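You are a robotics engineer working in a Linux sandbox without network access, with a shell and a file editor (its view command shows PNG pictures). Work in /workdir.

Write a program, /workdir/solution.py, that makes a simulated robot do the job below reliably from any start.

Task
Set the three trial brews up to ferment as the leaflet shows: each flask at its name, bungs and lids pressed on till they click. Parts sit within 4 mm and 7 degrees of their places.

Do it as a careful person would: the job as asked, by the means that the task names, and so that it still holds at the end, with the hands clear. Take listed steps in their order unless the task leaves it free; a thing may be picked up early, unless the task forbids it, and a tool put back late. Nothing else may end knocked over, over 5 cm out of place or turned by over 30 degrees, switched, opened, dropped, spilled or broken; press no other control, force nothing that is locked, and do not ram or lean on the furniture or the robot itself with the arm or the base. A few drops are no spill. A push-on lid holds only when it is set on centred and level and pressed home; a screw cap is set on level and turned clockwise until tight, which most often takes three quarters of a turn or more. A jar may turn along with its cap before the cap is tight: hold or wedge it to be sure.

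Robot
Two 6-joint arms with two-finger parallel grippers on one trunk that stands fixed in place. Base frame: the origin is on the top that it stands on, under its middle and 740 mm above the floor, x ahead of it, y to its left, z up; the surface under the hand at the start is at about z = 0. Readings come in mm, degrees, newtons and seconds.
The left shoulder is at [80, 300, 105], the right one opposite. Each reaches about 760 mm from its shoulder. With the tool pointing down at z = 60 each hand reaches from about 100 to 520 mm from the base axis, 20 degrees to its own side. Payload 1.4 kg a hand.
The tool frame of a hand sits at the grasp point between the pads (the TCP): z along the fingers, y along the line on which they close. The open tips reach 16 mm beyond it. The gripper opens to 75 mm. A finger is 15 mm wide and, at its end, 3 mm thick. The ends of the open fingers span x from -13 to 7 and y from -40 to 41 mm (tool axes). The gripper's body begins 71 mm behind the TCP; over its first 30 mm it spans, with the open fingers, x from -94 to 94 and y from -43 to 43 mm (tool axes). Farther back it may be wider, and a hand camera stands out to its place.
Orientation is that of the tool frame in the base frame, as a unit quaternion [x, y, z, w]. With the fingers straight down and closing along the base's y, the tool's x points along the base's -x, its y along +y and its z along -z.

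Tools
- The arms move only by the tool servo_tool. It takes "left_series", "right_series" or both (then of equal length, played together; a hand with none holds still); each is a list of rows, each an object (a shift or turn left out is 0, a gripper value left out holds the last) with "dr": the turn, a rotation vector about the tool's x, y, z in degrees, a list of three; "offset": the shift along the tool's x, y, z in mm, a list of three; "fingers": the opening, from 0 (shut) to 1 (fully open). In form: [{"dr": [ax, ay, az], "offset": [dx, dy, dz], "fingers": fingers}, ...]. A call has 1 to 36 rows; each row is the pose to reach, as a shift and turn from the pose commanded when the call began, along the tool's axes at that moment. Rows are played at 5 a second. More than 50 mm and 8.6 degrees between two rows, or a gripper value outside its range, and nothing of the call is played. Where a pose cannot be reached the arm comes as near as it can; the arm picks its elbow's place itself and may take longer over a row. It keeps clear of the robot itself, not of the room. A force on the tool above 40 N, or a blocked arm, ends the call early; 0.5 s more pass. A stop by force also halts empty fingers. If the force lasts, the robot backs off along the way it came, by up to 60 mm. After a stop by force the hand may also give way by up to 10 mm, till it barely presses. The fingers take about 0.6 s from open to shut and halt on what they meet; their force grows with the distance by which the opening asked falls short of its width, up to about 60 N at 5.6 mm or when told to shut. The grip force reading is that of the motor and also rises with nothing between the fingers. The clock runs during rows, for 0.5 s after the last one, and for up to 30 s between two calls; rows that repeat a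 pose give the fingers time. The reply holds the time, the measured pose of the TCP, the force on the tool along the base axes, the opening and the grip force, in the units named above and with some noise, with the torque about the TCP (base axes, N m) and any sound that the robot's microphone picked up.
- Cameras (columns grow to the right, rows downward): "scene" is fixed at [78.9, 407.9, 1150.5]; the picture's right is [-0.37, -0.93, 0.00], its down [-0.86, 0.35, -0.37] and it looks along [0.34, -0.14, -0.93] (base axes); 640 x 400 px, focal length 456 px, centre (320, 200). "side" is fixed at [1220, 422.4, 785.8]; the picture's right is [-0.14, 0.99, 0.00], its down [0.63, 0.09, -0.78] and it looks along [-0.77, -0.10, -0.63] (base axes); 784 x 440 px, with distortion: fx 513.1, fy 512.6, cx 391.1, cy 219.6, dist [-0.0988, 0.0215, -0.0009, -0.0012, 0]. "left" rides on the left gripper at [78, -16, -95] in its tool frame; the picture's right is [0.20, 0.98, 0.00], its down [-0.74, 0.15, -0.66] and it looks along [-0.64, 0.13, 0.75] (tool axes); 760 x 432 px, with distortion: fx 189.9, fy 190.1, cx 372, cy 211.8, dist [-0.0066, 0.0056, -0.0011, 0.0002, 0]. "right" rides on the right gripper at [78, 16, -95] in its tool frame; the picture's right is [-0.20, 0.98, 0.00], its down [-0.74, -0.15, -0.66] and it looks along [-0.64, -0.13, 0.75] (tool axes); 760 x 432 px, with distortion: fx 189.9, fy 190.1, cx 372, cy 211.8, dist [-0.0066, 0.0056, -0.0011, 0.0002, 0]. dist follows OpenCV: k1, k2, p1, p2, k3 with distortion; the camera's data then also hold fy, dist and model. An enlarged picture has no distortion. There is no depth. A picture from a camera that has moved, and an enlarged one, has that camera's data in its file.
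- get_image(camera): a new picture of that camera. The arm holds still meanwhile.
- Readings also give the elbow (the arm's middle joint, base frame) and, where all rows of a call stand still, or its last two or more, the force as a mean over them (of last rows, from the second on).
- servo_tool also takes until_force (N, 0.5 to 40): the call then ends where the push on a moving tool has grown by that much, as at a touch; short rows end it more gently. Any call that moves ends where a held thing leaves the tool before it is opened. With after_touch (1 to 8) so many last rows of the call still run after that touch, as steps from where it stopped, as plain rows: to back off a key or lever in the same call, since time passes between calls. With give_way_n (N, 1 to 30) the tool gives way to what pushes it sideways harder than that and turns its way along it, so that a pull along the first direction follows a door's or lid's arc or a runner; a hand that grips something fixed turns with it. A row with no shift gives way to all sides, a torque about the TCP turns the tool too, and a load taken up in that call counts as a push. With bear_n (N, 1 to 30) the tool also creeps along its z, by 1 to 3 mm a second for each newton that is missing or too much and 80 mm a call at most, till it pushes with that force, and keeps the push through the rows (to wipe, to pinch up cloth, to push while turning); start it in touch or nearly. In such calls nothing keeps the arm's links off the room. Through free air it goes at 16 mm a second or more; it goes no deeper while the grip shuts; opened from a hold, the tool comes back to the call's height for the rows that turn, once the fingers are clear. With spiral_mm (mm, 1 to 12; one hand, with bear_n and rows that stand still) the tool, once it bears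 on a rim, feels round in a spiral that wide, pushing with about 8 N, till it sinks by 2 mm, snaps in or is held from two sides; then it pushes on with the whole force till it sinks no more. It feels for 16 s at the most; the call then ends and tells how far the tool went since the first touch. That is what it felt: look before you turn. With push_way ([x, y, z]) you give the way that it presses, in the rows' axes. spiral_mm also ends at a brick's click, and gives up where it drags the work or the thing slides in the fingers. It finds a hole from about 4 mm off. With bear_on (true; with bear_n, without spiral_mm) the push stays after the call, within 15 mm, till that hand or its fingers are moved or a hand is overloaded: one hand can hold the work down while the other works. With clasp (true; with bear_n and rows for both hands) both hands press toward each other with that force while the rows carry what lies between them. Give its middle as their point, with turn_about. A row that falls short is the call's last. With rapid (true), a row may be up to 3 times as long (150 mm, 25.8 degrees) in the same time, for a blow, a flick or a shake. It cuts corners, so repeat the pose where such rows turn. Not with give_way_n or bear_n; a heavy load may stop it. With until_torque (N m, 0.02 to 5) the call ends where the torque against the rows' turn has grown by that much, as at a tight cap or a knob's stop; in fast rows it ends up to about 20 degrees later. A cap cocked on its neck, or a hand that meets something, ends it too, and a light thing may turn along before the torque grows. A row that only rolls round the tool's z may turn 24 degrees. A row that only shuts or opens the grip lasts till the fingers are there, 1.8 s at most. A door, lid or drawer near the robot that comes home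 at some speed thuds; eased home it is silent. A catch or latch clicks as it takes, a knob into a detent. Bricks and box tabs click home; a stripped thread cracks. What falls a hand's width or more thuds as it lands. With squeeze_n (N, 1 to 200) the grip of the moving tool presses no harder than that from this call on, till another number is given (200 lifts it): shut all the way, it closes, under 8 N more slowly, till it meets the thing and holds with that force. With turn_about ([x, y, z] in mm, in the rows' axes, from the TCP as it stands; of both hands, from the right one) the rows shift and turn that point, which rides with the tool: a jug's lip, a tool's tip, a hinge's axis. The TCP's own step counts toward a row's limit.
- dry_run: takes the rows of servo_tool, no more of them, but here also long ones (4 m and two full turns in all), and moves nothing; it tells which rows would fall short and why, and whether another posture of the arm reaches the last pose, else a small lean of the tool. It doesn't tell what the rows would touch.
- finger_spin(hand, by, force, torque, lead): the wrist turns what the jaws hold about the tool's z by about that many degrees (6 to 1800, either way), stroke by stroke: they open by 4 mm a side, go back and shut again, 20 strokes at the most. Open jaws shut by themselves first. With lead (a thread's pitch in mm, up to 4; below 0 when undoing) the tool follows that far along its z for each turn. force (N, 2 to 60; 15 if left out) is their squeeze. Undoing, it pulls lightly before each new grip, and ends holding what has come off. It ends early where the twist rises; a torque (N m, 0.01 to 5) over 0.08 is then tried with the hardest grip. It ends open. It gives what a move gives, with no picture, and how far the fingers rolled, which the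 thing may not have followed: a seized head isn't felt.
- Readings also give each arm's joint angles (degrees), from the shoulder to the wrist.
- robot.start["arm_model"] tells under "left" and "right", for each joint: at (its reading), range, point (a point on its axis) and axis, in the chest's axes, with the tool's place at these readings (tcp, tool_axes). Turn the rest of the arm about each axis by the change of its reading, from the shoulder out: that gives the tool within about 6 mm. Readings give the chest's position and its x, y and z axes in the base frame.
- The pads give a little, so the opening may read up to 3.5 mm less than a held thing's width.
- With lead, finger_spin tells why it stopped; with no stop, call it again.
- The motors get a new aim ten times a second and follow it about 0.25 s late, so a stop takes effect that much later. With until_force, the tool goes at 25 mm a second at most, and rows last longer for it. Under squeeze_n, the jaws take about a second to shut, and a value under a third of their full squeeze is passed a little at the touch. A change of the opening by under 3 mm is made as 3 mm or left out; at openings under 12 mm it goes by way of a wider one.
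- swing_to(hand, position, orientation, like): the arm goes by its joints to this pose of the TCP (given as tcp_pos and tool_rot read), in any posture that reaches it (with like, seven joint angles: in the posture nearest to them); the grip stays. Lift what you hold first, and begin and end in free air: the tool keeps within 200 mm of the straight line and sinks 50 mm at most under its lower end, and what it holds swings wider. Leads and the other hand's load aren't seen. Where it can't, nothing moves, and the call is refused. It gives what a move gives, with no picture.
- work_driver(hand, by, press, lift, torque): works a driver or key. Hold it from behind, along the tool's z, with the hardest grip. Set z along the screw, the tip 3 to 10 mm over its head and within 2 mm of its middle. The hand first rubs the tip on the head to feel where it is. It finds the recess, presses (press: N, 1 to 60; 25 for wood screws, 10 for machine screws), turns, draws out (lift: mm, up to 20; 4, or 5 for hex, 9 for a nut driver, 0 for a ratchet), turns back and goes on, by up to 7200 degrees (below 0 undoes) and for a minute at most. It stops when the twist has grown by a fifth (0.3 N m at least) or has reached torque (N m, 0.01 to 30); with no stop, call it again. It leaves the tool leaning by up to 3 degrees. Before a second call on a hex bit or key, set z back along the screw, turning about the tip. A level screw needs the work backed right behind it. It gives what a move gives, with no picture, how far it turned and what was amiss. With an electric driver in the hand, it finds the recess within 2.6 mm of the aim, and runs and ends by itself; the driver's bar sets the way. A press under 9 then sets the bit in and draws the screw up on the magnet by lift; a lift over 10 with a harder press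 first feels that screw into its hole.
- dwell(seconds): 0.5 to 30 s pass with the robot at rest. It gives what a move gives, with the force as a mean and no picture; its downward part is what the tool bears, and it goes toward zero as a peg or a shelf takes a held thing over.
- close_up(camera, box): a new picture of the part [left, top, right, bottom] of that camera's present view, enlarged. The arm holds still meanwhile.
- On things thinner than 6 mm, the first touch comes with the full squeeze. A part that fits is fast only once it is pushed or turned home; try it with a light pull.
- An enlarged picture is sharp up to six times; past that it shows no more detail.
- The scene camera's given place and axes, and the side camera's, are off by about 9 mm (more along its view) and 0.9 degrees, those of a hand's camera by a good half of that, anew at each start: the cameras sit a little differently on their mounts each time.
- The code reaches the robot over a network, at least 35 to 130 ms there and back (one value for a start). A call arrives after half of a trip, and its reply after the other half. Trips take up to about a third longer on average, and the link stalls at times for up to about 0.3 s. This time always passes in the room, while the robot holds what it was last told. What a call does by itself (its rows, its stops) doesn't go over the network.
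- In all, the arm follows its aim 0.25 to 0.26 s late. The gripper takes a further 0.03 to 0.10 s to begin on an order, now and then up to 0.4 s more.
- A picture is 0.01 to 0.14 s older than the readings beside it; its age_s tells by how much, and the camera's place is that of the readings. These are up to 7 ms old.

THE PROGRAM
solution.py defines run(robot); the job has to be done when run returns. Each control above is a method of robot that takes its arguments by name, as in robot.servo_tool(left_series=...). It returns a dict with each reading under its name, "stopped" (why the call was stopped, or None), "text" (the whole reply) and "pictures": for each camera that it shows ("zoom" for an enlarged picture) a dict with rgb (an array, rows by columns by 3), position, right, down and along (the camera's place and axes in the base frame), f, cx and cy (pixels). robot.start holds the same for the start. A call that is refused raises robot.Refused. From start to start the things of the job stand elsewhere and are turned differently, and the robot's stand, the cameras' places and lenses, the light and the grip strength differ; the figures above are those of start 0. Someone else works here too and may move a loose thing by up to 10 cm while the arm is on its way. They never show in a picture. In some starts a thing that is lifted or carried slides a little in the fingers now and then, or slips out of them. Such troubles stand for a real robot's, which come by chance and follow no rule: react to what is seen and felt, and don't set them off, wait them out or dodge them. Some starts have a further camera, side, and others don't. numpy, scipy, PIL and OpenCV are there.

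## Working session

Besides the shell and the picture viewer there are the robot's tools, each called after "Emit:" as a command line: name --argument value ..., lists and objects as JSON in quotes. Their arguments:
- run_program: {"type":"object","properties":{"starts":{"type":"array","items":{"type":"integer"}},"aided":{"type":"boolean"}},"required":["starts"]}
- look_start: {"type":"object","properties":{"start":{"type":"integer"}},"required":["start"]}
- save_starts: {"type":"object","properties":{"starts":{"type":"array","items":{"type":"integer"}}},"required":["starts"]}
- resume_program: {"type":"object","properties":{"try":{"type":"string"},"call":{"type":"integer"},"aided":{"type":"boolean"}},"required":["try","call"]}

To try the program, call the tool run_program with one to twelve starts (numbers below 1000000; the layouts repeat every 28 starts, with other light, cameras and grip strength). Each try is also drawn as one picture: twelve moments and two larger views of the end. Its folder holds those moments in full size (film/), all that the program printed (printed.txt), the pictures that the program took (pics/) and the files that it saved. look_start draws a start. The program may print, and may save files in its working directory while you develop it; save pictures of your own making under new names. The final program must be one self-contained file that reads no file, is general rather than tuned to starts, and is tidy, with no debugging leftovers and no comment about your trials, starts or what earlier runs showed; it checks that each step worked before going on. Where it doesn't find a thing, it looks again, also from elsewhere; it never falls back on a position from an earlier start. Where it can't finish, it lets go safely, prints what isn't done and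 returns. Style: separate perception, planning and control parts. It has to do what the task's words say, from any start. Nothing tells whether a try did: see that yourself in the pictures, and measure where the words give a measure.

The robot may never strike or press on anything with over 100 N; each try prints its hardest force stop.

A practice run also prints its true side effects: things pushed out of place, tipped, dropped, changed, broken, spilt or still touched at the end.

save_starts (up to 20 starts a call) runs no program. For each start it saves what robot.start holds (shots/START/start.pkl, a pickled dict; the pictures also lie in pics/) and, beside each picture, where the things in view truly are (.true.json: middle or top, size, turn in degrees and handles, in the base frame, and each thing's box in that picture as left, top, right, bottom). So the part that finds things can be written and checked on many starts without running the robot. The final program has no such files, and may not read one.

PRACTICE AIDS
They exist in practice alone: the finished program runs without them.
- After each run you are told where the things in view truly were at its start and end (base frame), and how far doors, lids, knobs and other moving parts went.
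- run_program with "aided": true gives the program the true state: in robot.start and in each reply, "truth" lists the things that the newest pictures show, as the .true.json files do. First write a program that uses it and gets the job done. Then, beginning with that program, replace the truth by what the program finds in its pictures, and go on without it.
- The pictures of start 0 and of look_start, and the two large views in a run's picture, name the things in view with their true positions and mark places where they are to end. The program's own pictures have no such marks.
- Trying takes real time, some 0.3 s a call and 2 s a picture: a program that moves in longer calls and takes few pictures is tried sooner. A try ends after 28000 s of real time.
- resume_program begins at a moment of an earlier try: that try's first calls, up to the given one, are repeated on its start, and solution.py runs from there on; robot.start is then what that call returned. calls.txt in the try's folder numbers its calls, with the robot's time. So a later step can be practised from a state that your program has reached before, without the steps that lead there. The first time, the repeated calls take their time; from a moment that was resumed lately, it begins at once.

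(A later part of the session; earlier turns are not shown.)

```bash
cd /workdir && cat src/a_base.py src/b_shapes.py
```

```text
"""Sets up the three trial brews as the leaflet shows.

Parts of this file:
  MODEL       frames, the arm's kinematics and the shapes of the things
  PERCEPTION  finding things in pictures, and a filter that calibrates arm and cameras from them
  PLANNING    grips and collision-free ways
  CONTROL     moving the soft arm exactly, and pressing with it
  TASK        the leaflet's steps, each checked before the next

Lengths are in mm and angles in radians, unless a name says otherwise.
"""
import itertools

import cv2
import numpy as np
from scipy.ndimage import gaussian_filter1d
from scipy.sparse.csgraph import dijkstra
from scipy.spatial import ConvexHull
from scipy.spatial.transform import Rotation

DEG = np.pi / 180
UP = np.array([0.0, 0.0, 1.0])


class Failure(Exception):
    """A step that can't be done as things stand."""


# ======================================================================================
# MODEL: frames
# ======================================================================================

def unit(v):
    return v / np.maximum(np.linalg.norm(v, axis=-1, keepdims=True), 1e-9)


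def wrap(angle):
    return (angle + np.pi) % (2 * np.pi) - np.pi


def turn(axis, angle):
    """Rotation matrices about x, y or z (axis 0, 1, 2), for any shape of angle."""
    c, s = np.cos(angle), np.sin(angle)
    i, j = (axis + 1) % 3, (axis + 2) % 3
    out = np.zeros(np.shape(angle) + (3, 3))
    out[..., axis, axis] = 1
    out[..., i, i] = out[..., j, j] = c
    out[..., j, i] = s
    out[..., i, j] = -s
    return out


def frame(position=(0, 0, 0), rotation=np.eye(3)):
    out = np.zeros(np.broadcast_shapes(np.shape(position)[:-1], rotation.shape[:-2]) + (4, 4))
    out[..., :3, :3], out[..., :3, 3], out[..., 3, 3] = rotation, position, 1
    return out


def upright(position, yaw=0.0):
    return frame(position, turn(2, yaw))


def inverse(pose):
    return frame(-pose[:3, :3].T @ pose[:3, 3], pose[:3, :3].T)


def apply(pose, points):
    return np.asarray(points, float) @ pose[:3, :3].T + pose[:3, 3]


def shifted(pose, shift):
    return frame(pose[:3, 3] + shift, pose[:3, :3])


def twist_to_frame(twist):
    return frame(twist[:3], cv2.Rodrigues(np.array(twist[3:], float))[0])


def frame_to_twist(pose):
    return np.r_[pose[:3, 3], Rotation.from_matrix(pose[:3, :3]).as_rotvec()]


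def yaw_of(pose):
    return np.arctan2(pose[1, 0], pose[0, 0])


def tilt_of(pose):
    return np.arccos(np.clip(pose[2, 2], -1, 1))


def cross_matrix(v):
    return np.array([[0, -v[2], v[1]], [v[2], 0, -v[0]], [-v[1], v[0], 0]])


def adjoint(pose):
    """Carries a small twist from the axes of pose into those of its parent."""
    out = np.zeros((6, 6))
    out[:3, :3] = out[3:, 3:] = pose[:3, :3]
    out[:3, 3:] = cross_matrix(pose[:3, 3]) @ pose[:3, :3]
    return out


# ======================================================================================
# MODEL: the arm
# ======================================================================================

TOOL_DOWN = np.diag([-1.0, 1.0, -1.0])


def tool_rotation(heading, pitch):
    """Fingers closing level, leaning out from straight down by pitch towards heading."""
    return turn(2, heading) @ turn(1, -np.asarray(pitch)) @ TOOL_DOWN


class Kinematics:
    """One arm. Joints are counted from the posture with the upper arm up and the tool down."""

    AXES = (2, 1, 1, 1, 0, 2)
    LINKS = np.array([[20, 0, 105], [0, 0, 264], [245, 0, 60], [0, 0, -74], [0, 0, 0], [-44, 0, -166.3]])
    MASSES = ((1, (0, 0, 132), 1.47), (2, (122, 0, 54), 0.98), (3, (0, 0, -50), 0.47),
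              (4, (0, 0, -10), 0.4), (5, (0, 0, -70), 0.7))
    STIFFNESS = np.array([80.0, 80, 80, 10, 10, 10])                 # N m per radian
    FRICTION = np.array([0.28, 0.35, 0.38, 0.45, 0.33, 0.35]) * DEG  # how far a moving joint stops short

    def __init__(self, side):
        self.side = side
        self.sign = 1 if side == "left" else -1
        self.base = np.array([60.0, 300 * self.sign, 0])
        self.low = np.array([-160.5 - 12.5 * self.sign, -88, -88, -178, -88, -118]) * DEG
        self.high = np.array([160.5 - 12.5 * self.sign, 118, 85, -2, 88, 118]) * DEG

    def from_reading(self, angles):
        a, s = angles, self.sign
        return np.array([-s * a[0], a[1], a[3] - 90, a[4] - 90, s * (a[5] - 90), s * a[6]]) * DEG

    def links(self, q):
        """Origins and rotations of the six links, and the TCP, for any batch of postures."""
        q = np.asarray(q, float)
        origin, rotation = np.broadcast_to(self.base, q.shape[:-1] + (3,)), np.eye(3)
        origins, rotations = [], []
        for j, axis in enumerate(self.AXES):
            rotation = rotation @ turn(axis, q[..., j])
            origins.append(origin)
            rotations.append(rotation)
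            origin = origin + rotation @ self.LINKS[j]
        return np.stack(origins, -2), np.stack(rotations, -3), origin

    def forward(self, q):
        _, rotations, tcp = self.links(q)
        return frame(tcp, rotations[..., 5, :, :] @ TOOL_DOWN)

    def jacobian(self, q):
        """The TCP's shift and turn in base axes for each joint."""
        origins, rotations, tcp = self.links(q)
        axes = rotations[np.arange(6), :, self.AXES]
        return np.vstack([np.cross(axes, tcp - origins).T, axes.T])

    def gravity_torque(self, q):
        origins, rotations, _ = self.links(q)
        axes = rotations[np.arange(6), :, self.AXES]
        torque = np.zeros(6)
        for link, centre, mass in self.MASSES:
            arms = origins[link] + rotations[link] @ centre - origins[:link + 1]
            torque[:link + 1] -= 9.81e-3 * mass * (axes[:link + 1] * np.cross(arms, UP)).sum(1)
        return torque

    def inverse(self, pose):
        """Elbow-up postures for any batch of poses; NaN where the pose is too far."""
        flange = pose[..., :3, :3] @ TOOL_DOWN
        wrist = pose[..., :3, 3] - flange @ self.LINKS[5] - self.base
        bearing = np.arctan2(wrist[..., 1], wrist[..., 0])
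        rest = turn(2, -bearing) @ flange
        pitch = np.arctan2(rest[..., 0, 2], rest[..., 2, 2])
        swing = np.arcsin(np.clip(-rest[..., 1, 2], -1, 1))
        roll = np.arctan2(rest[..., 1, 0], rest[..., 1, 1])
        upper, fore, drop = self.LINKS[1, 2], np.linalg.norm(self.LINKS[2]), -self.LINKS[3, 2]
        out = np.hypot(wrist[..., 0], wrist[..., 1]) - self.LINKS[0, 0] + drop * np.sin(pitch)
        height = wrist[..., 2] - self.LINKS[0, 2] + drop * np.cos(pitch)
        cosine = (out ** 2 + height ** 2 - upper ** 2 - fore ** 2) / (2 * upper * fore)
        bend = np.arccos(np.where(np.abs(cosine) <= 1, cosine, np.nan))
        shoulder = np.arctan2(out, height) - np.arctan2(fore * np.sin(bend), upper + fore * np.cos(bend))
        elbow = bend - np.arctan2(self.LINKS[2, 0], self.LINKS[2, 2])
        return np.stack([bearing, shoulder, elbow, pitch - shoulder - elbow, swing, roll], -1)

    def room(self, q):
        """How far the nearest joint is from its limit; below 0 if the posture can't be had."""
        return np.nan_to_num(np.minimum(q - self.low, self.high - q), nan=-1.0).min(-1)


# ======================================================================================
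# MODEL: the things
# ======================================================================================

# Colour under neutral light, how far its hue may stray, and the least share of its saturation.
MATERIALS = {
    "any": ((128, 128, 128), 9.0, 1.0),
    "table": ((135, 160, 178), 0.035, 0.3),
    "red": ((165, 62, 44), 0.06, 0.6),
    "yellow": ((210, 178, 42), 0.06, 0.45),
    "green": ((66, 138, 66), 0.05, 0.45),
    "blue": ((70, 108, 185), 0.05, 0.6),
    "cider": ((195, 128, 30), 0.06, 0.5),
    "plum": ((112, 32, 56), 0.07, 0.45),
    "ginger": ((192, 186, 138), 0.035, 0.5),
    "water": ((160, 192, 215), 0.04, 0.3),
    "paper": ((214, 208, 188), 0.035, 0.2),
    "white": ((192, 190, 185), 0.04, 0.0),
    "wood": ((178, 134, 76), 0.045, 0.6),
    "dark": ((78, 80, 84), 0.05, 0.0),
}
MATERIAL_INDEX = {name: i for i, name in enumerate(MATERIALS)}
ANY = MATERIAL_INDEX["any"]


class Outline:
    """Samples of a thing's edges in its own axes.

    Each has a point, a tangent, a direction into the face that is seen beside it, that face's
    material, the material on the other side (ANY for the background) and whether it is seen.
    """

    FIELDS = ("points", "tangents", "inward", "inner", "outer", "seen")

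    def __init__(self, points, tangents, inward, inner, outer, seen):
        count = len(points)
        self.points = np.asarray(points, float)
        self.tangents = np.broadcast_to(tangents, (count, 3))
        self.inward = np.broadcast_to(inward, (count, 3))
        self.inner = np.broadcast_to(inner, count)
        self.outer = np.broadcast_to(outer, count)
        self.seen = np.broadcast_to(seen, count)

    @classmethod
    def join(cls, outlines):
        return cls(*(np.concatenate([getattr(o, name) for o in outlines]) for name in cls.FIELDS))

    def pick(self, mask):
        return Outline(*(getattr(self, name)[mask] for name in self.FIELDS))


class Hull:
    """A convex solid, as the planes round some points."""

    def __init__(self, corners, planes=None):
        self.corners = np.asarray(corners, float)
        if planes is None:
            planes = np.unique(ConvexHull(self.corners).equations.round(5), axis=0)
        self.planes = planes

    def skin(self, step):
        """Points along the solid's edges and across its faces, about step apart."""
        triangles = self.corners[ConvexHull(self.corners).simplices]
        ends = np.concatenate([triangles[:, [0, 1]], triangles[:, [1, 2]], triangles[:, [0, 2]]])
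        share = np.linspace(0, 1, 13)[:, None, None]
        points = np.concatenate([self.corners, (share * ends[:, 0] + (1 - share) * ends[:, 1]).reshape(-1, 3)])
        return points[np.unique(np.floor(points / step), axis=0, return_index=True)[1]]

    def moved(self, pose):
        normals = self.planes[:, :3] @ pose[:3, :3].T
        return Hull(apply(pose, self.corners), np.c_[normals, self.planes[:, 3] - normals @ pose[:3, 3]])

    def distance(self, points):
        """Distance from outside; a little short of the truth beside edges."""
        return (points @ self.planes[:, :3].T + self.planes[:, 3]).max(-1)

    def hides(self, points, eye, margin=0.0):
        """Whether the solid, grown by margin, lies between each point and the eye."""
        start = self.planes[:, :3] @ eye + self.planes[:, 3] - margin
        slope = (points - eye) @ self.planes[:, :3].T
        cut = -start / np.where(np.abs(slope) < 1e-9, 1e-9, slope)
        enter = np.where(slope < 0, cut, 0).max(1)
        leave = np.where(slope >= 0, cut, 1).min(1)
        return enter < leave


def box_hull(low, high):
    return Hull(list(itertools.product(*zip(low, high))))


def round_hull(rings, centre=(0, 0)):
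    angles = np.arange(16) * np.pi / 8
    return Hull([(centre[0] + r * np.cos(a), centre[1] + r * np.sin(a), z) for r, z in rings for a in angles])


class Lathe:
    """A turned shape. Each row is (radius, height, material of the face that follows, use).

    The rows run from the bottom outwards, up, and inwards. In use, "o" says that the ring at
    the row is a usable edge and "|" that the face after it has a usable silhouette.
    """

    def __init__(self, rows, centre=(0, 0), step=3.0):
        self.profile = np.array([row[:2] for row in rows], float)
        self.materials = [MATERIAL_INDEX[row[2]] for row in rows]
        self.uses = [row[3] for row in rows]
        self.centre = np.array([*centre, 0.0])
        self.counts = [int(np.clip(2 * np.pi * r / step, 16, 48)) for r in self.profile[:, 0]]
        lengths = np.linalg.norm(np.diff(self.profile, axis=0), axis=1)
        self.side_counts = np.clip(lengths / (0.6 * step), 2, 14).astype(int)

    def outline(self, eye):
        eye = eye - self.centre
        along = unit(np.diff(self.profile, axis=0))
        parts = [self._ring(i, along, eye) for i, use in enumerate(self.uses) if "o" in use]
        parts += [self._sides(i, along[i], eye) for i, use in enumerate(self.uses) if "|" in use]
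        out = Outline.join(parts)
        out.seen = out.seen & ~self._hides(out.points, eye)
        out.points = out.points + self.centre
        return out

    @staticmethod
    def _spun(vector, angles):
        return np.c_[vector[..., 0] * np.cos(angles), vector[..., 0] * np.sin(angles), vector[..., 1] + 0 * angles]

    def _ring(self, i, along, eye):
        angles = np.arange(self.counts[i]) * 2 * np.pi / self.counts[i]
        points = self._spun(self.profile[i], angles)
        sight = unit(eye - points)
        before, after = ((self._spun(np.array([along[k, 1], -along[k, 0]]), angles) * sight).sum(1)
                         for k in (i - 1, i))
        use_after = after > before
        inward = np.where(use_after[:, None], self._spun(along[i], angles), self._spun(-along[i - 1], angles))
        inner = np.where(use_after, self.materials[i], self.materials[i - 1])
        other = np.where(use_after, self.materials[i - 1], self.materials[i])
        inner = np.where(np.maximum(before, after) < 0.35, ANY, inner)       # a face seen flat mirrors the room
        lesser = np.minimum(before, after)
        seen = (np.maximum(before, after) > 0.15) & ((lesser < 0) | (lesser > 0.08))
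        tangents = np.c_[-np.sin(angles), np.cos(angles), 0 * angles]
        return Outline(points, tangents, inward, inner, np.where(lesser > 0, other, ANY), seen)

    def _sides(self, i, along, eye):
        share = np.tile((np.arange(self.side_counts[i]) + 0.5) / self.side_counts[i], 2)
        spots = self.profile[i] + share[:, None] * (self.profile[i + 1] - self.profile[i])
        cosine = (spots[:, 0] + along[0] / along[1] * (eye[2] - spots[:, 1])) / max(np.hypot(*eye[:2]), 1e-6)
        hand = np.repeat([-1, 1], self.side_counts[i])
        angles = np.arctan2(eye[1], eye[0]) + hand * np.arccos(np.clip(cosine, -1, 1))
        inward = self._spun(np.array([-along[1], along[0]]), angles)
        return Outline(self._spun(spots, angles), self._spun(along, angles), inward,
                       self.materials[i], ANY, np.abs(cosine) < 0.9)

    def _hides(self, points, eye):
        outer = self.profile[:np.argmax(self.profile[:, 1]) + 1]
        rays = points[:, None] + np.geomspace(1, 160, 36)[:, None] * unit(eye - points)[:, None]
        radius = np.interp(rays[..., 2], outer[:, 1] + 1e-6 * np.arange(len(outer)), outer[:, 0], 0, 0)
        return (np.hypot(rays[..., 0], rays[..., 1]) < radius - 0.4).any(1)


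class Block:
    """A box that stands on the table; its top may be narrower in y than its foot."""

    def __init__(self, size, material, top_width=None):
        length, width, height = size
        corners = np.array([(x * length / 2, y * wide / 2, z) for x in (-1, 1) for y in (-1, 1)
                            for z, wide in ((0, width), (height, top_width or width))])
        self.hull = Hull(corners)
        self.material = MATERIAL_INDEX[material]
        on_face = np.abs(corners @ self.hull.planes[:, :3].T + self.hull.planes[:, 3]) < 0.05
        self.edges = [(corners[i], corners[j], self.hull.planes[on_face[i] & on_face[j], :3])
                      for i, j in itertools.combinations(range(8), 2) if (on_face[i] & on_face[j]).sum() == 2]

    def outline(self, eye):
        parts = []
        for start, end, normals in self.edges:
            count = int(np.clip(np.linalg.norm(end - start) / 10, 3, 24))
            points, tangent = start + np.linspace(0.05, 0.95, count)[:, None] * (end - start), unit(end - start)
            facing = unit(eye - points) @ normals.T
            inward = np.cross(normals, tangent)
            inward *= -np.sign((inward * normals[::-1]).sum(1))[:, None]
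            seen = (facing.max(1) > 0.15) & (facing.min(1) < 0)
            parts.append(Outline(points, tangent, inward[facing.argmax(1)], self.material, ANY, seen))
        return Outline.join(parts)


class Patch:
    """A coloured rectangle on a level, dark face."""

    def __init__(self, centre, half, material):
        self.centre, self.half = np.array(centre, float), np.array([*half, 0.0])
        self.material = MATERIAL_INDEX[material]

    def outline(self, eye):
        axes, parts = np.eye(3), []
        for (k, count, reach), s in itertools.product(((0, 8, 0.9), (1, 3, 0.5)), (-1, 1)):
            run = np.linspace(-reach, reach, count)[:, None] * axes[k]
            points = self.centre + (s * axes[1 - k] + run) * self.half
            parts.append(Outline(points, axes[k], -s * axes[1 - k], self.material, MATERIAL_INDEX["dark"],
                                 unit(eye - points)[:, 2] > 0.2))
        return Outline.join(parts)


class Pipe:
    """A pipe bent into an upside-down U in the x-z plane, with its long leg on the z axis."""

    def __init__(self, radius, span, top, bend, short_end):
        self.sizes = np.array([radius, span, top, bend, short_end], float)

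    def centre_line(self):
        _, span, top, bend, short_end = self.sizes
        arc = np.linspace(0, np.pi / 2, 6)
        line = [(0, z) for z in np.linspace(3, top - bend - 4, 30)]
        line += [(bend - bend * np.cos(a), top - bend + bend * np.sin(a)) for a in arc]
        line += [(x, top) for x in np.linspace(bend + 4, span - bend - 4, 14)]
        line += [(span - bend + bend * np.sin(a), top - bend + bend * np.cos(a)) for a in arc]
        line += [(span, z) for z in np.linspace(top - bend - 3, short_end + 2, 7)]
        return np.insert(np.array(line), 1, 0, axis=1)

    def outline(self, eye):
        line = self.centre_line()
        tangents = unit(np.gradient(line, axis=0))
        across = np.cross(tangents, unit(eye - line))
        seen = np.linalg.norm(across, axis=1) > 0.35
        return Outline.join([Outline(line + s * self.sizes[0] * unit(across), tangents, -s * unit(across),
                                     MATERIAL_INDEX["white"], ANY, seen) for s in (-1, 1)])


class Stroke:
    """A line that is an edge from wherever it is seen."""

    def __init__(self, corners, inward, material):
        self.corners, self.inward, self.material = np.array(corners, float), inward, MATERIAL_INDEX[material]

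    def outline(self, eye):
        return Outline.join([Outline(a + np.linspace(0.12, 0.88, 9)[:, None] * (b - a), unit(b - a), self.inward,
                                     self.material, ANY, True) for a, b in itertools.pairwise(self.corners)])


class Shape:
    """What a kind of thing looks like (pieces) and the room that it takes (hulls)."""

    def __init__(self, pieces, hulls):
        self.pieces, self.hulls = pieces, hulls
        self.corners = np.concatenate([hull.corners for hull in hulls])
        self.middle = (self.corners.min(0) + self.corners.max(0)) / 2
        self.height = self.corners[:, 2].max()
        self.skin = np.concatenate([hull.skin(20) for hull in hulls])
        self.size = np.ptp(self.corners, axis=0).max()

    def outline(self, eye):
        return Outline.join([piece.outline(eye) for piece in self.pieces])


BREWS = ("cider", "plum", "ginger")
VESSELS = BREWS + ("water",)
WELLS = {"cider": (-145, 6, 6), "plum": (-40, 6, 6), "ginger": (65, 6, 6), "water": (155, 6, 6)}
STAND_TOP = 24.0
CUP_SEATS = ((-75, 0, 10), (-5, 0, 10))
TUBE_SEAT = (70, 0, 5)
TUBE_SPAN = 90.0


def flask_shape(liquid):
    return Shape([Lathe([(0, 0, liquid, ""), (33, 0, liquid, ""), (34.5, 3, liquid, ""), (34.5, 16, liquid, "|"),
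                         (34.5, 32, liquid, ""), (36.25, 39.5, "paper", "o|"), (36.25, 75.9, liquid, "o"),
                         (34.5, 84, liquid, "|"), (34.5, 105.5, "any", "o"), (34.5, 110, "any", "|"),
                         (18, 127, "any", "o|"), (18, 151, "any", ""), (19.2, 151, "any", "|"),
                         (19.2, 155, "any", "o"), (14.4, 155, "any", "o"), (14.4, 130, "any", "")])],
                 [round_hull([(36, 0), (36, 109), (18, 127)]), round_hull([(18, 127), (19, 155)])])


def stand_shape():
    pieces = [Block((400, 110, STAND_TOP), "dark")]
    for name, (x, _, _) in WELLS.items():
        pieces += [Patch((x, -43.6, STAND_TOP), (35.1, 8.2), name), Patch((x, 50, STAND_TOP), (34.2, 3.6), name)]
    return Shape(pieces, [box_hull((-200, -55, 0), (200, 55, STAND_TOP))])


def leaflet_shape():
    card = Block((420, 193, 265), "paper", top_width=6)
    return Shape([card], [card.hull])


SHAPES = {
    "stand": stand_shape(),
    **{name: flask_shape(name) for name in BREWS},
    "water": Shape([Lathe([(0, 0, "any", ""), (25.1, 0, "any", ""), (25.1, 8, "any", "|"), (25.1, 92, "any", ""),
                           (25.1, 104, "blue", ""), (26, 104, "blue", "o|"), (26, 115, "blue", "o"),
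                           (10.4, 115, "blue", "o"), (8, 112.6, "blue", "")])],
                   [round_hull([(26, 0), (26, 115)])]),
    "bung": Shape([Lathe([(0, 0, "red", ""), (11.8, 0, "red", "o|"), (13.8, 7.5, "red", "|"), (13.8, 16, "red", ""),
                          (19, 16, "red", "o|"), (19, 28, "red", "o"), (6.6, 28, "red", "o"), (5.2, 26.6, "red", "")],
                         step=2.5)],
                  [round_hull([(12, 0), (14, 16)]), round_hull([(19, 16), (19, 28)])]),
    "float": Shape([Lathe([(0, 0, "yellow", ""), (10.5, 0, "yellow", "o|"), (10.5, 30, "yellow", "o"),
                           (0, 30, "yellow", "")], step=2.0)],
                   [round_hull([(10.5, 0), (10.5, 30)])]),
    "lid": Shape([Lathe([(0, 0, "green", ""), (21, 0, "green", "o|"), (21, 12, "green", "o"), (0, 12, "green", "")],
                        step=2.5)],
                 [round_hull([(21, 0), (21, 12)])]),
    "cup": Shape([Lathe([(0, 0, "white", ""), (3.2, 0, "white", "o|"), (4.8, 3.5, "white", "|"), (4.8, 22, "white", ""),
                         (11, 22, "any", "|"), (17, 28, "white", "o|"), (17, 84, "white", "o"),
                         (14, 84, "white", "o"), (14, 30, "white", "")])],
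                 [round_hull([(4.8, 0), (4.8, 22)]), round_hull([(11, 22), (17, 28), (17, 84)])]),
    "holder": Shape([Block((200, 70, 32), "wood"),
                     Lathe([(0, 32, "wood", ""), (11, 32, "wood", "|"), (11, 70, "wood", "o"), (6, 70, "wood", "")],
                           TUBE_SEAT[:2])],
                    [box_hull((-100, -35, 0), (100, 35, 32)), round_hull([(11, 32), (11, 70)], TUBE_SEAT[:2])]),
    "tube": Shape([Pipe(4.8, TUBE_SPAN, 161, 16.5, 122),
                   Lathe([(0, 96, "white", ""), (3.2, 96, "white", "o|"), (4.8, 100, "white", "|"),
                          (4.8, 116, "white", ""), (8, 116, "white", "o|"), (8, 120, "white", "o"),
                          (4.8, 120, "white", "")], (TUBE_SPAN, 0))],
                  [round_hull([(5, 0), (5, 160)]), box_hull((-5, -5, 154), (TUBE_SPAN + 5, 5, 166)),
                   round_hull([(5, 96), (8, 118), (5, 160)], (TUBE_SPAN, 0))]),
    "leaflet": leaflet_shape(),
}


# ======================================================================================
# MODEL: the room that the robot takes
# ======================================================================================

def open_fingers_shape():
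    """The open fingers' edges as the hand's own camera sees them."""
    outer = np.array([(7, 39.3, 15.4), (7.3, 43.9, -12.5), (8.8, 53, -36)])
    inner = np.array([(6.7, 37.2, 16), (-4.8, 37.3, 16.2), (-17.2, 37.4, 3.4), (-32.4, 38.2, -13.2)])
    strokes = [Stroke(line * (1, s, 1), (0, s * way, 0), "dark") for line, way in ((outer, -1), (inner, 1))
               for s in (-1, 1)]
    return Shape(strokes, [box_hull((-32, -53, -36), (10, 53, 16))])


OPEN = 75.0
# A finger in tool axes as (x, thickness, z): its tip, and the rest up to the gripper's body.
FINGER_PARTS = (((7, 2.5, 16), (-6, 2.5, 16), (7, 6.5, -12), (-32, 4, -12)),
                ((7, 6.5, -12), (-32, 4, -12), (7, 28, -68), (-50, 28, -68), (-100, 20, -68), (-100, 14, -62)))
FINGER_HULLS = [(s, Hull([(x, s * y, z) for x, thick, z in part for y in (0, thick)]))
                for s in (-1, 1) for part in FINGER_PARTS]
GRIPPER_BODY = box_hull((-100, -56, -105), (6, 56, -68))
LINK_BALLS = ([(1, (0, 0, z), 44) for z in range(44, 221, 44)] + [(1, (0, 0, 264), 56)]
              + [(2, (x, 0, min(x, 60)), 42) for x in range(35, 246, 35)]
              + [(3, (x, 0, z), 44) for x, z in ((0, -10), (0, -45), (0, -74), (35, -45), (60, -70))]
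              + [(5, (0, 0, z), 42) for z in (-25, -50)])
MAST = [round_hull([(50, 0), (50, 25), (40, 90)]),
        Hull([(x + dx, y, z) for x, z in ((3, 80), (-170, 600)) for dx in (-22, 22) for y in (-22, 22)])]


def finger_hulls(opening):
    return [hull.moved(frame((0, s * opening / 2, 0))) for s, hull in FINGER_HULLS]


def camera_balls(kinematics):
    """The hand camera and its stick in tool axes, as x, y, z and radius."""
    y = -18 * kinematics.sign
    return np.array([(86, y, -105, 18)] + [(x, y * (x + 44) / 130, -118 + 0.15 * x, 9) for x in (10, 25, 40, 55, 70)])


def link_balls(kinematics, q):
    """The arm's links as x, y, z and radius, for any batch of postures."""
    origins, rotations, _ = kinematics.links(q)
    links, centres, radii = (np.array(column) for column in zip(*LINK_BALLS))
    centres = origins[..., links, :] + np.einsum("...nij,nj->...ni", rotations[..., links, :, :], centres)
    return np.concatenate([centres, np.broadcast_to(radii[:, None], centres.shape[:-1] + (1,))], -1)


def foot_hulls(kinematics):
    """The plate and the column that an arm stands on."""
    x, y, _ = kinematics.base
    return [box_hull((x - 38, y - 100, 0), (x + 38, y + 100, 8)), round_hull([(52, 0), (60, 140)], (x, y))]
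```

```bash
cd /workdir && cat src/c_edges.py src/d_world.py
```

```text
# ======================================================================================
# PERCEPTION: fitting a shape's edges to a picture
# ======================================================================================

class Picture:
    """A picture with its lens. Its pose is the one that the robot reports."""

    def __init__(self, data, balance=np.ones(3)):
        self.rgb = np.asarray(data["rgb"], np.float32) * np.float32(balance)
        self.size = np.array(self.rgb.shape[1::-1])
        self.focal = np.array([data["f"], data.get("fy", data["f"])], float)
        self.centre = np.array([data["cx"], data["cy"]], float) - 0.5
        self.distortion = data.get("dist")
        axes = np.array([data["right"], data["down"], data["along"]], float).T
        self.pose = frame(data["position"], Rotation.from_matrix(axes).as_matrix())

    def project(self, points):
        """Pixels of points given in the camera's axes."""
        depth = np.maximum(points[..., 2], 1.0)
        x, y = np.clip(points[..., 0] / depth, -4, 4), np.clip(points[..., 1] / depth, -4, 4)
        if self.distortion is not None:
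            k1, k2, p1, p2, k3 = self.distortion
            r = np.minimum(x * x + y * y, 6.0)
            gain = 1 + r * (k1 + r * (k2 + r * k3))
            x, y = (x * gain + 2 * p1 * x * y + p2 * (r + 2 * x * x),
                    y * gain + 2 * p2 * x * y + p1 * (r + 2 * y * y))
        return np.stack([x, y], -1) * self.focal + self.centre

    def contains(self, points, border=3):
        pixels = self.project(points)
        return (points[..., 2] > 15) & (pixels > border).all(-1) & (pixels < self.size - 1 - border).all(-1)

    def colours(self, pixels, image=None):
        flat = np.float32(pixels).reshape(-1, pixels.shape[-2], 2)
        image = self.rgb if image is None else image
        rows = [cv2.remap(image, flat[i:i + 30000], None, cv2.INTER_LINEAR, borderMode=cv2.BORDER_REPLICATE)
                for i in range(0, len(flat), 30000)]
        return np.concatenate(rows).reshape(pixels.shape[:-1] + image.shape[2:])


def chroma(rgb):
    red, green, blue = rgb[..., 0], rgb[..., 1], rgb[..., 2]
    return np.stack([red - green, (red + green) / 2 - blue], -1) / (red + green + blue + 20)[..., None]


MATERIAL_CHROMA = chroma(np.array([m[0] for m in MATERIALS.values()], float))
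MATERIAL_SPREAD, MATERIAL_PALE = np.array([m[1:] for m in MATERIALS.values()]).T


def likeness(rgb, material):
    """From 0 to 1: how well colours suit a material, in any brightness."""
    hue, want = chroma(rgb), MATERIAL_CHROMA[material]
    share = (hue * want).sum(-1) / ((want * want).sum(-1) + 1e-9)
    miss = hue - np.clip(share, MATERIAL_PALE[material], 1.5)[..., None] * want
    return 1 / (1 + ((miss * miss).sum(-1) / MATERIAL_SPREAD[material] ** 2) ** 2)


class Profiles:
    """The edges that a picture has across each sample of an outline, and how the pose moves them."""

    def __init__(self, picture, outline, pose, spread, widest):
        """pose: the thing in the camera's axes; spread: a root of that pose's covariance."""
        points = apply(pose, outline.points)
        pixels = picture.project(points)
        slopes = np.stack([picture.project(points + 0.05 * axis) - pixels for axis in pose[:3, :3].T], -1) / 0.05
        tangents = unit(np.einsum("nij,nj->ni", slopes, outline.tangents))
        normals = tangents[:, ::-1] * (-1, 1)
        normals *= np.where(np.einsum("ni,nij,nj->n", normals, slopes, outline.inward) < 0, -1, 1)[:, None]
        shifts = np.einsum("ni,nij->nj", normals, slopes)
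        self.pixels, self.normals = pixels, normals
        self.jacobian = np.c_[shifts, np.cross(outline.points, shifts)]
        self.scale = np.median(np.linalg.norm(slopes, 2, axis=(1, 2)))       # pixels per mm
        self.sigma = np.linalg.norm(self.jacobian @ spread, axis=1)
        self.reach = int(np.clip(3.3 * np.percentile(self.sigma, 85) + 5, 6, widest))
        self.grain = float(np.clip(0.22 * self.scale, 0.7, 1.6))
        self._find_edges(picture, outline, tangents)

    def _find_edges(self, picture, outline, tangents):
        gap = int(round(2.2 * self.grain))
        steps = np.arange(-self.reach - gap, self.reach + gap + 1.0)
        lines = self.pixels[:, None] + steps[:, None] * self.normals[:, None]
        beside = np.linspace(-1, 1, 5) * np.clip(0.7 * self.scale, 1, 4)
        strips = np.mean([picture.colours(lines + b * tangents[:, None]) for b in beside], axis=0)
        slope = np.linalg.norm(gaussian_filter1d(strips, self.grain, axis=1, order=1), axis=2) * 2.5 * self.grain
        smooth = gaussian_filter1d(strips, 0.7 * self.grain, axis=1)
        inner, outer = smooth[:, 2 * gap:], smooth[:, :-2 * gap]
        count = slope.shape[1]
        left, middle, right = (slope[:, gap + k:count - gap + k] for k in (-1, 0, 1))
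        peak = (middle > left) & (middle >= right) & (middle > 3)
        self.offsets = steps[gap:-gap] + np.where(peak, (left - right) / (2 * (left - 2 * middle + right) - 1e-6), 0)
        own, other = outline.inner[:, None], outline.outer[:, None]
        suits = likeness(inner, own) * np.where(other == ANY, 1, 0.2 + 0.8 * likeness(outer, other))
        stands_out = np.where((other == ANY) & (MATERIAL_PALE[own] > 0.4) & (own != ANY),
                              1 - 0.75 * likeness(outer, own), 1)
        contrast = middle ** 2 / (middle ** 2 + np.where(own == ANY, 9.0, 12.0) ** 2)
        inside = ((lines[:, gap:-gap] > gap) & (lines[:, gap:-gap] < picture.size - 1 - gap)).all(-1)
        self.strength = peak * inside * contrast * suits * stands_out

    def scores(self, moves, width):
        """How well each row of edge shifts meets edges, judged at a width in pixels."""
        heat = np.zeros_like(self.strength)
        for k in range(-int(2.5 * width), int(2.5 * width) + 1):
            heat = np.maximum(heat, np.roll(self.strength, k, axis=1) * np.exp(-0.5 * (k / width) ** 2))
        heat[:, [0, -1]] = 0
        columns = np.clip(np.rint(moves).astype(int) + self.reach, 0, 2 * self.reach)
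        return np.log(0.15 + heat)[np.arange(len(heat)), columns].mean(1)

    def nearest(self, moves, width):
        """The best edge near each shifted sample: its offset and its weight."""
        weights = self.strength * np.exp(-0.5 * ((self.offsets - moves[:, None]) / width) ** 2)
        rows, best = np.arange(len(moves)), weights.argmax(1)
        return self.offsets[rows, best], weights[rows, best]


class Sighting:
    """A thing's pose in a camera's axes as the picture alone has it: pose, twist and information."""

    def __init__(self, pose, twist, information, quality, count):
        self.pose, self.twist, self.information = pose, twist, information
        self.quality, self.count = quality, count


class EdgeFit:
    """Looks for a shape near an expected pose, within that pose's covariance."""

    EVIDENCE = 40.0      # how many independent edge samples a thing is worth
    FEWEST = 14

    def __init__(self, picture, shape, expected, covariance, hidden, rng):
        """hidden(points) tells which points, in the camera's axes, lie behind something else."""
        self.picture, self.shape, self.expected, self.hidden, self.rng = picture, shape, expected, hidden, rng
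        values, vectors = np.linalg.eigh(covariance)
        self.spread = vectors * np.sqrt(np.maximum(values, 1e-12))

    def pose_at(self, guess):
        return self.expected @ twist_to_frame(self.spread @ guess)

    def profiles(self, guess, widest):
        pose = self.pose_at(guess)
        outline = self.shape.outline(inverse(pose)[:3, 3])
        outline = outline.pick(outline.seen & self.picture.contains(apply(pose, outline.points)))
        if len(outline.points) >= self.FEWEST:
            outline = outline.pick(~self.hidden(apply(pose, outline.points)))
        if len(outline.points) < self.FEWEST:
            return None
        return Profiles(self.picture, outline, pose, self.spread, widest)

    def search(self, profiles):
        """A few distinct guesses at which many edges meet."""
        effect = profiles.jacobian @ self.spread
        guesses = np.vstack([np.zeros(6), 1.3 * self.rng.standard_normal((3000, 6))])
        width = max(0.3 * np.median(profiles.sigma), profiles.grain)
        gram = effect.T @ effect / len(effect)
        while True:
            scores = self.EVIDENCE * profiles.scores(guesses @ effect.T, width) - 0.5 * (guesses ** 2).sum(1)
            leaders = self._distinct(guesses[np.argsort(-scores)[:300]], effect, width, 12)
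            if width <= profiles.grain:
                return self._distinct(leaders, effect, 3 * width, 4)
            scatter = np.linalg.cholesky(np.linalg.inv(3 * gram / width ** 2 + 3 * np.eye(6)))
            guesses = np.repeat(leaders, 120, axis=0)
            guesses = np.vstack([leaders, guesses + self.rng.standard_normal(guesses.shape) @ scatter.T])
            width = max(0.6 * width, profiles.grain)

    @staticmethod
    def _distinct(guesses, effect, apart, most):
        moves, kept = guesses @ effect.T, []
        free = np.ones(len(guesses), bool)
        while free.any() and len(kept) < most:
            kept.append(int(np.argmax(free)))
            free &= np.sqrt(((moves - moves[kept[-1]]) ** 2).mean(1)) > apart
        return guesses[kept]

    def refine(self, guess):
        """Pulls a guess onto the edges near it; gives its score and the sighting."""
        for widths in ((4, 3, 2), (2, 1.5, 1.2, 1.2)):
            profiles = self.profiles(guess, 16)
            if profiles is None:
                return -np.inf, None
            effect, origin = profiles.jacobian @ self.spread, guess
            noise = np.hypot(0.35, 0.12 * profiles.scale)
            for width in widths:
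                offsets, found = profiles.nearest(effect @ (guess - origin), width * profiles.grain)
                weights = found * min(1, self.EVIDENCE / max(found.sum(), 1)) / noise ** 2
                gram = (effect.T * weights) @ effect
                guess = np.linalg.solve(gram + np.eye(6), (effect.T * weights) @ offsets + gram @ origin)
        information = (profiles.jacobian.T * weights) @ profiles.jacobian
        twist = np.linalg.lstsq(information, (profiles.jacobian.T * weights) @ offsets, rcond=1e-9)[0]
        score = self.EVIDENCE * np.log(0.15 + found).mean() - 0.5 * guess @ guess
        return score, Sighting(self.pose_at(origin), twist, information, found.mean(), len(found))

    def best(self):
        profiles = self.profiles(np.zeros(6), 150)
        if profiles is None:
            return None
        return max((self.refine(guess) for guess in self.search(profiles)), key=lambda fit: fit[0])[1]


# ======================================================================================
# PERCEPTION: what is known about arms, cameras and things, and how well
# ======================================================================================

def spread(shift, angle_deg):
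    """Six standard deviations of a pose; each argument is one number or three."""
    return np.r_[np.broadcast_to(shift, 3), np.broadcast_to(angle_deg, 3) * DEG]


class Body:
    """A thing or a camera, with its pose in the axes of its parent (None is the base)."""

    def __init__(self, kind, local, parent=None):
        self.kind, self.local, self.parent = kind, local, parent
        self.shape = SHAPES.get(kind)
        self.block = None

    @property
    def pose(self):
        return self.local if self.parent is None else self.parent.pose @ self.local

    def hulls(self):
        pose = self.pose
        return [hull.moved(pose) for hull in self.shape.hulls]

    def jacobian(self, size):
        """How the errors in the filter move this body, in its own axes."""
        out = np.zeros((6, size))
        if self.parent is not None:
            out += adjoint(inverse(self.local)) @ self.parent.jacobian(size)
        out[:, self.block] += np.eye(6)
        return out

    def correct(self, step):
        self.local = self.local @ twist_to_frame(step)


class Hand:
    """Where a tool truly is. The arm's foot is a little off, and each joint departs from its reading
    by an offset, by flex and play that follow the motor's torque, and by a wobble."""

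    DOUBT = np.array([[0.1, 1, 1, 3, 1.5, 1.5], [0.02, 0.02, 0.02, 0.3, 0.5, 0.5], [0.15, 0.1, 0.1, 0.25, 0.15, 0.15],
                      [0.06, 0.04, 0.04, 0.08, 0.1, 0.1]]) * DEG
    USUAL = np.array([[0] * 6, [-0.02, -0.02, -0.02, -0.3, -0.5, -0.5], [-0.12, -0.05, -0.05, -0.1, -0.05, -0.05],
                      [0] * 6]) * DEG
    shape = None

    def __init__(self, side):
        self.side, self.kinematics = side, Kinematics(side)
        self.foot = Body("foot", frame(self.kinematics.base))
        self.errors = self.USUAL.copy()
        self.read, self.command = np.zeros(6), np.zeros(6)
        self.opening = OPEN
        self.block = None

    def causes(self, read, lag):
        stiffness = self.kinematics.STIFFNESS
        torque = stiffness * lag - self.kinematics.gravity_torque(read)
        return np.array([np.ones(6), torque, np.tanh(torque / (0.1 * DEG * stiffness)), np.ones(6)])

    def departure(self, read, lag):
        """The true joint angles less the read ones, with the motors aiming lag ahead."""
        return (self.causes(read, lag) * self.errors).sum(0)

    @property
    def misplacement(self):
        return self.foot.pose @ frame(-self.kinematics.base)

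    @property
    def posture(self):
        return self.read + self.departure(self.read, self.command - self.read)

    @property
    def pose(self):
        return self.misplacement @ self.kinematics.forward(self.posture)

    def posture_for(self, poses):
        return self.kinematics.inverse(inverse(self.misplacement) @ poses)

    def room(self, postures):
        """How far the joints are from their limits, truly and as read."""
        return np.minimum(self.kinematics.room(postures), self.kinematics.room(postures - self.errors[0]))

    def balls(self, postures):
        balls = link_balls(self.kinematics, postures)
        balls[..., :3] = apply(self.misplacement, balls[..., :3])
        return balls

    def jacobian(self, size):
        posture = self.posture
        tool = self.kinematics.forward(posture)
        own_axes = np.kron(np.eye(2), tool[:3, :3].T) @ self.kinematics.jacobian(posture)
        out = adjoint(inverse(tool) @ frame(self.kinematics.base)) @ self.foot.jacobian(size)
        out[:, self.block] = np.hstack([own_axes * cause for cause in self.causes(self.read, self.command - self.read)])
        return out

    def correct(self, step):
        self.errors += step.reshape(self.errors.shape)


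class World:
    """A Kalman filter over all bodies and hands."""

    def __init__(self):
        self.covariance = np.zeros((0, 0))
        self.members, self.things = [], []
        self.hands = {side: self.add(Hand(side), Hand.DOUBT.ravel()) for side in ("left", "right")}
        for hand in self.hands.values():
            self.add(hand.foot, spread((12, 12, 6), (1, 1, 1.5)))

    def add(self, member, sigmas):
        size = len(self.covariance)
        member.block = slice(size, size + len(sigmas))
        self.covariance = np.pad(self.covariance, (0, len(sigmas)))
        self.members.append(member)
        self.loosen(member, sigmas)
        return member

    def all(self, *kinds):
        return [thing for thing in self.things if thing.kind in kinds]

    def one(self, kind):
        return self.all(kind)[0]

    def carried(self, hand):
        return next((thing for thing in self.things if thing.parent is hand), None)

    def loosen(self, member, sigmas):
        self.covariance[member.block, member.block] += np.diag(np.square(sigmas))

    def reset(self, body, local, parent, sigmas):
        """Forgets where a body was."""
        body.local, body.parent = local, parent
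        self.covariance[body.block, :] = self.covariance[:, body.block] = 0
        self.loosen(body, sigmas)

    def relation(self, body, reference):
        """The body's pose in the axes of reference, and how the filter's errors move it."""
        size = len(self.covariance)
        if reference is None:
            return body.pose, body.jacobian(size)
        pose = inverse(reference.pose) @ body.pose
        return pose, body.jacobian(size) - adjoint(inverse(pose)) @ reference.jacobian(size)

    def doubt(self, body, reference):
        """The covariance of the body's pose relative to reference, in the body's axes."""
        jacobian = self.relation(body, reference)[1]
        return jacobian @ self.covariance @ jacobian.T

    def attach(self, body, parent):
        """From now on the body moves with parent."""
        change = np.eye(len(self.covariance))
        body.local, change[body.block] = self.relation(body, parent)
        body.parent = parent
        self.covariance = change @ self.covariance @ change.T

    def set_posture(self, hand, read):
        """Takes a new reading; the wobble is forgotten as far as the joints have moved."""
        travel = np.abs(read - hand.read)
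        keep = np.exp(-(travel + 0.3 * travel.max()) / (5 * DEG))
        rows = np.arange(hand.block.stop - 6, hand.block.stop)
        hand.read = read
        hand.errors[-1] *= keep
        self.covariance[rows, :] *= keep[:, None]
        self.covariance[:, rows] *= keep
        self.covariance[rows, rows] += (1 - keep ** 2) * Hand.DOUBT[-1] ** 2

    def observe(self, body, reference, pose, information, twist=np.zeros(6), limit=np.inf):
        """Takes in that the body lies at pose (moved by twist) in the axes of reference.

        Refuses, and gives False, if that is more than limit standard deviations from what is known.
        """
        values, vectors = np.linalg.eigh((information + information.T) / 2)
        whiten = (vectors * np.sqrt(np.maximum(values, 0))).T
        total = np.zeros(len(self.covariance))
        for turn_number in range(3):
            believed, jacobian = self.relation(body, reference)
            miss = whiten @ (twist - frame_to_twist(inverse(pose) @ believed))
            effect = whiten @ jacobian
            weight = np.linalg.inv(effect @ self.covariance @ effect.T + np.eye(6))
            if turn_number == 0 and miss @ weight @ miss > limit ** 2:
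                return False
            gain = self.covariance @ effect.T @ weight
            step = gain @ (miss + effect @ total) - total
            total += step
            for member in self.members:
                member.correct(step[member.block])
        self.covariance -= gain @ effect @ self.covariance
        self.covariance = (self.covariance + self.covariance.T) / 2
        return True

    def constrain(self, body, reference, pose, sigmas):
        self.observe(body, reference, pose, np.diag(1 / np.square(sigmas)))
```

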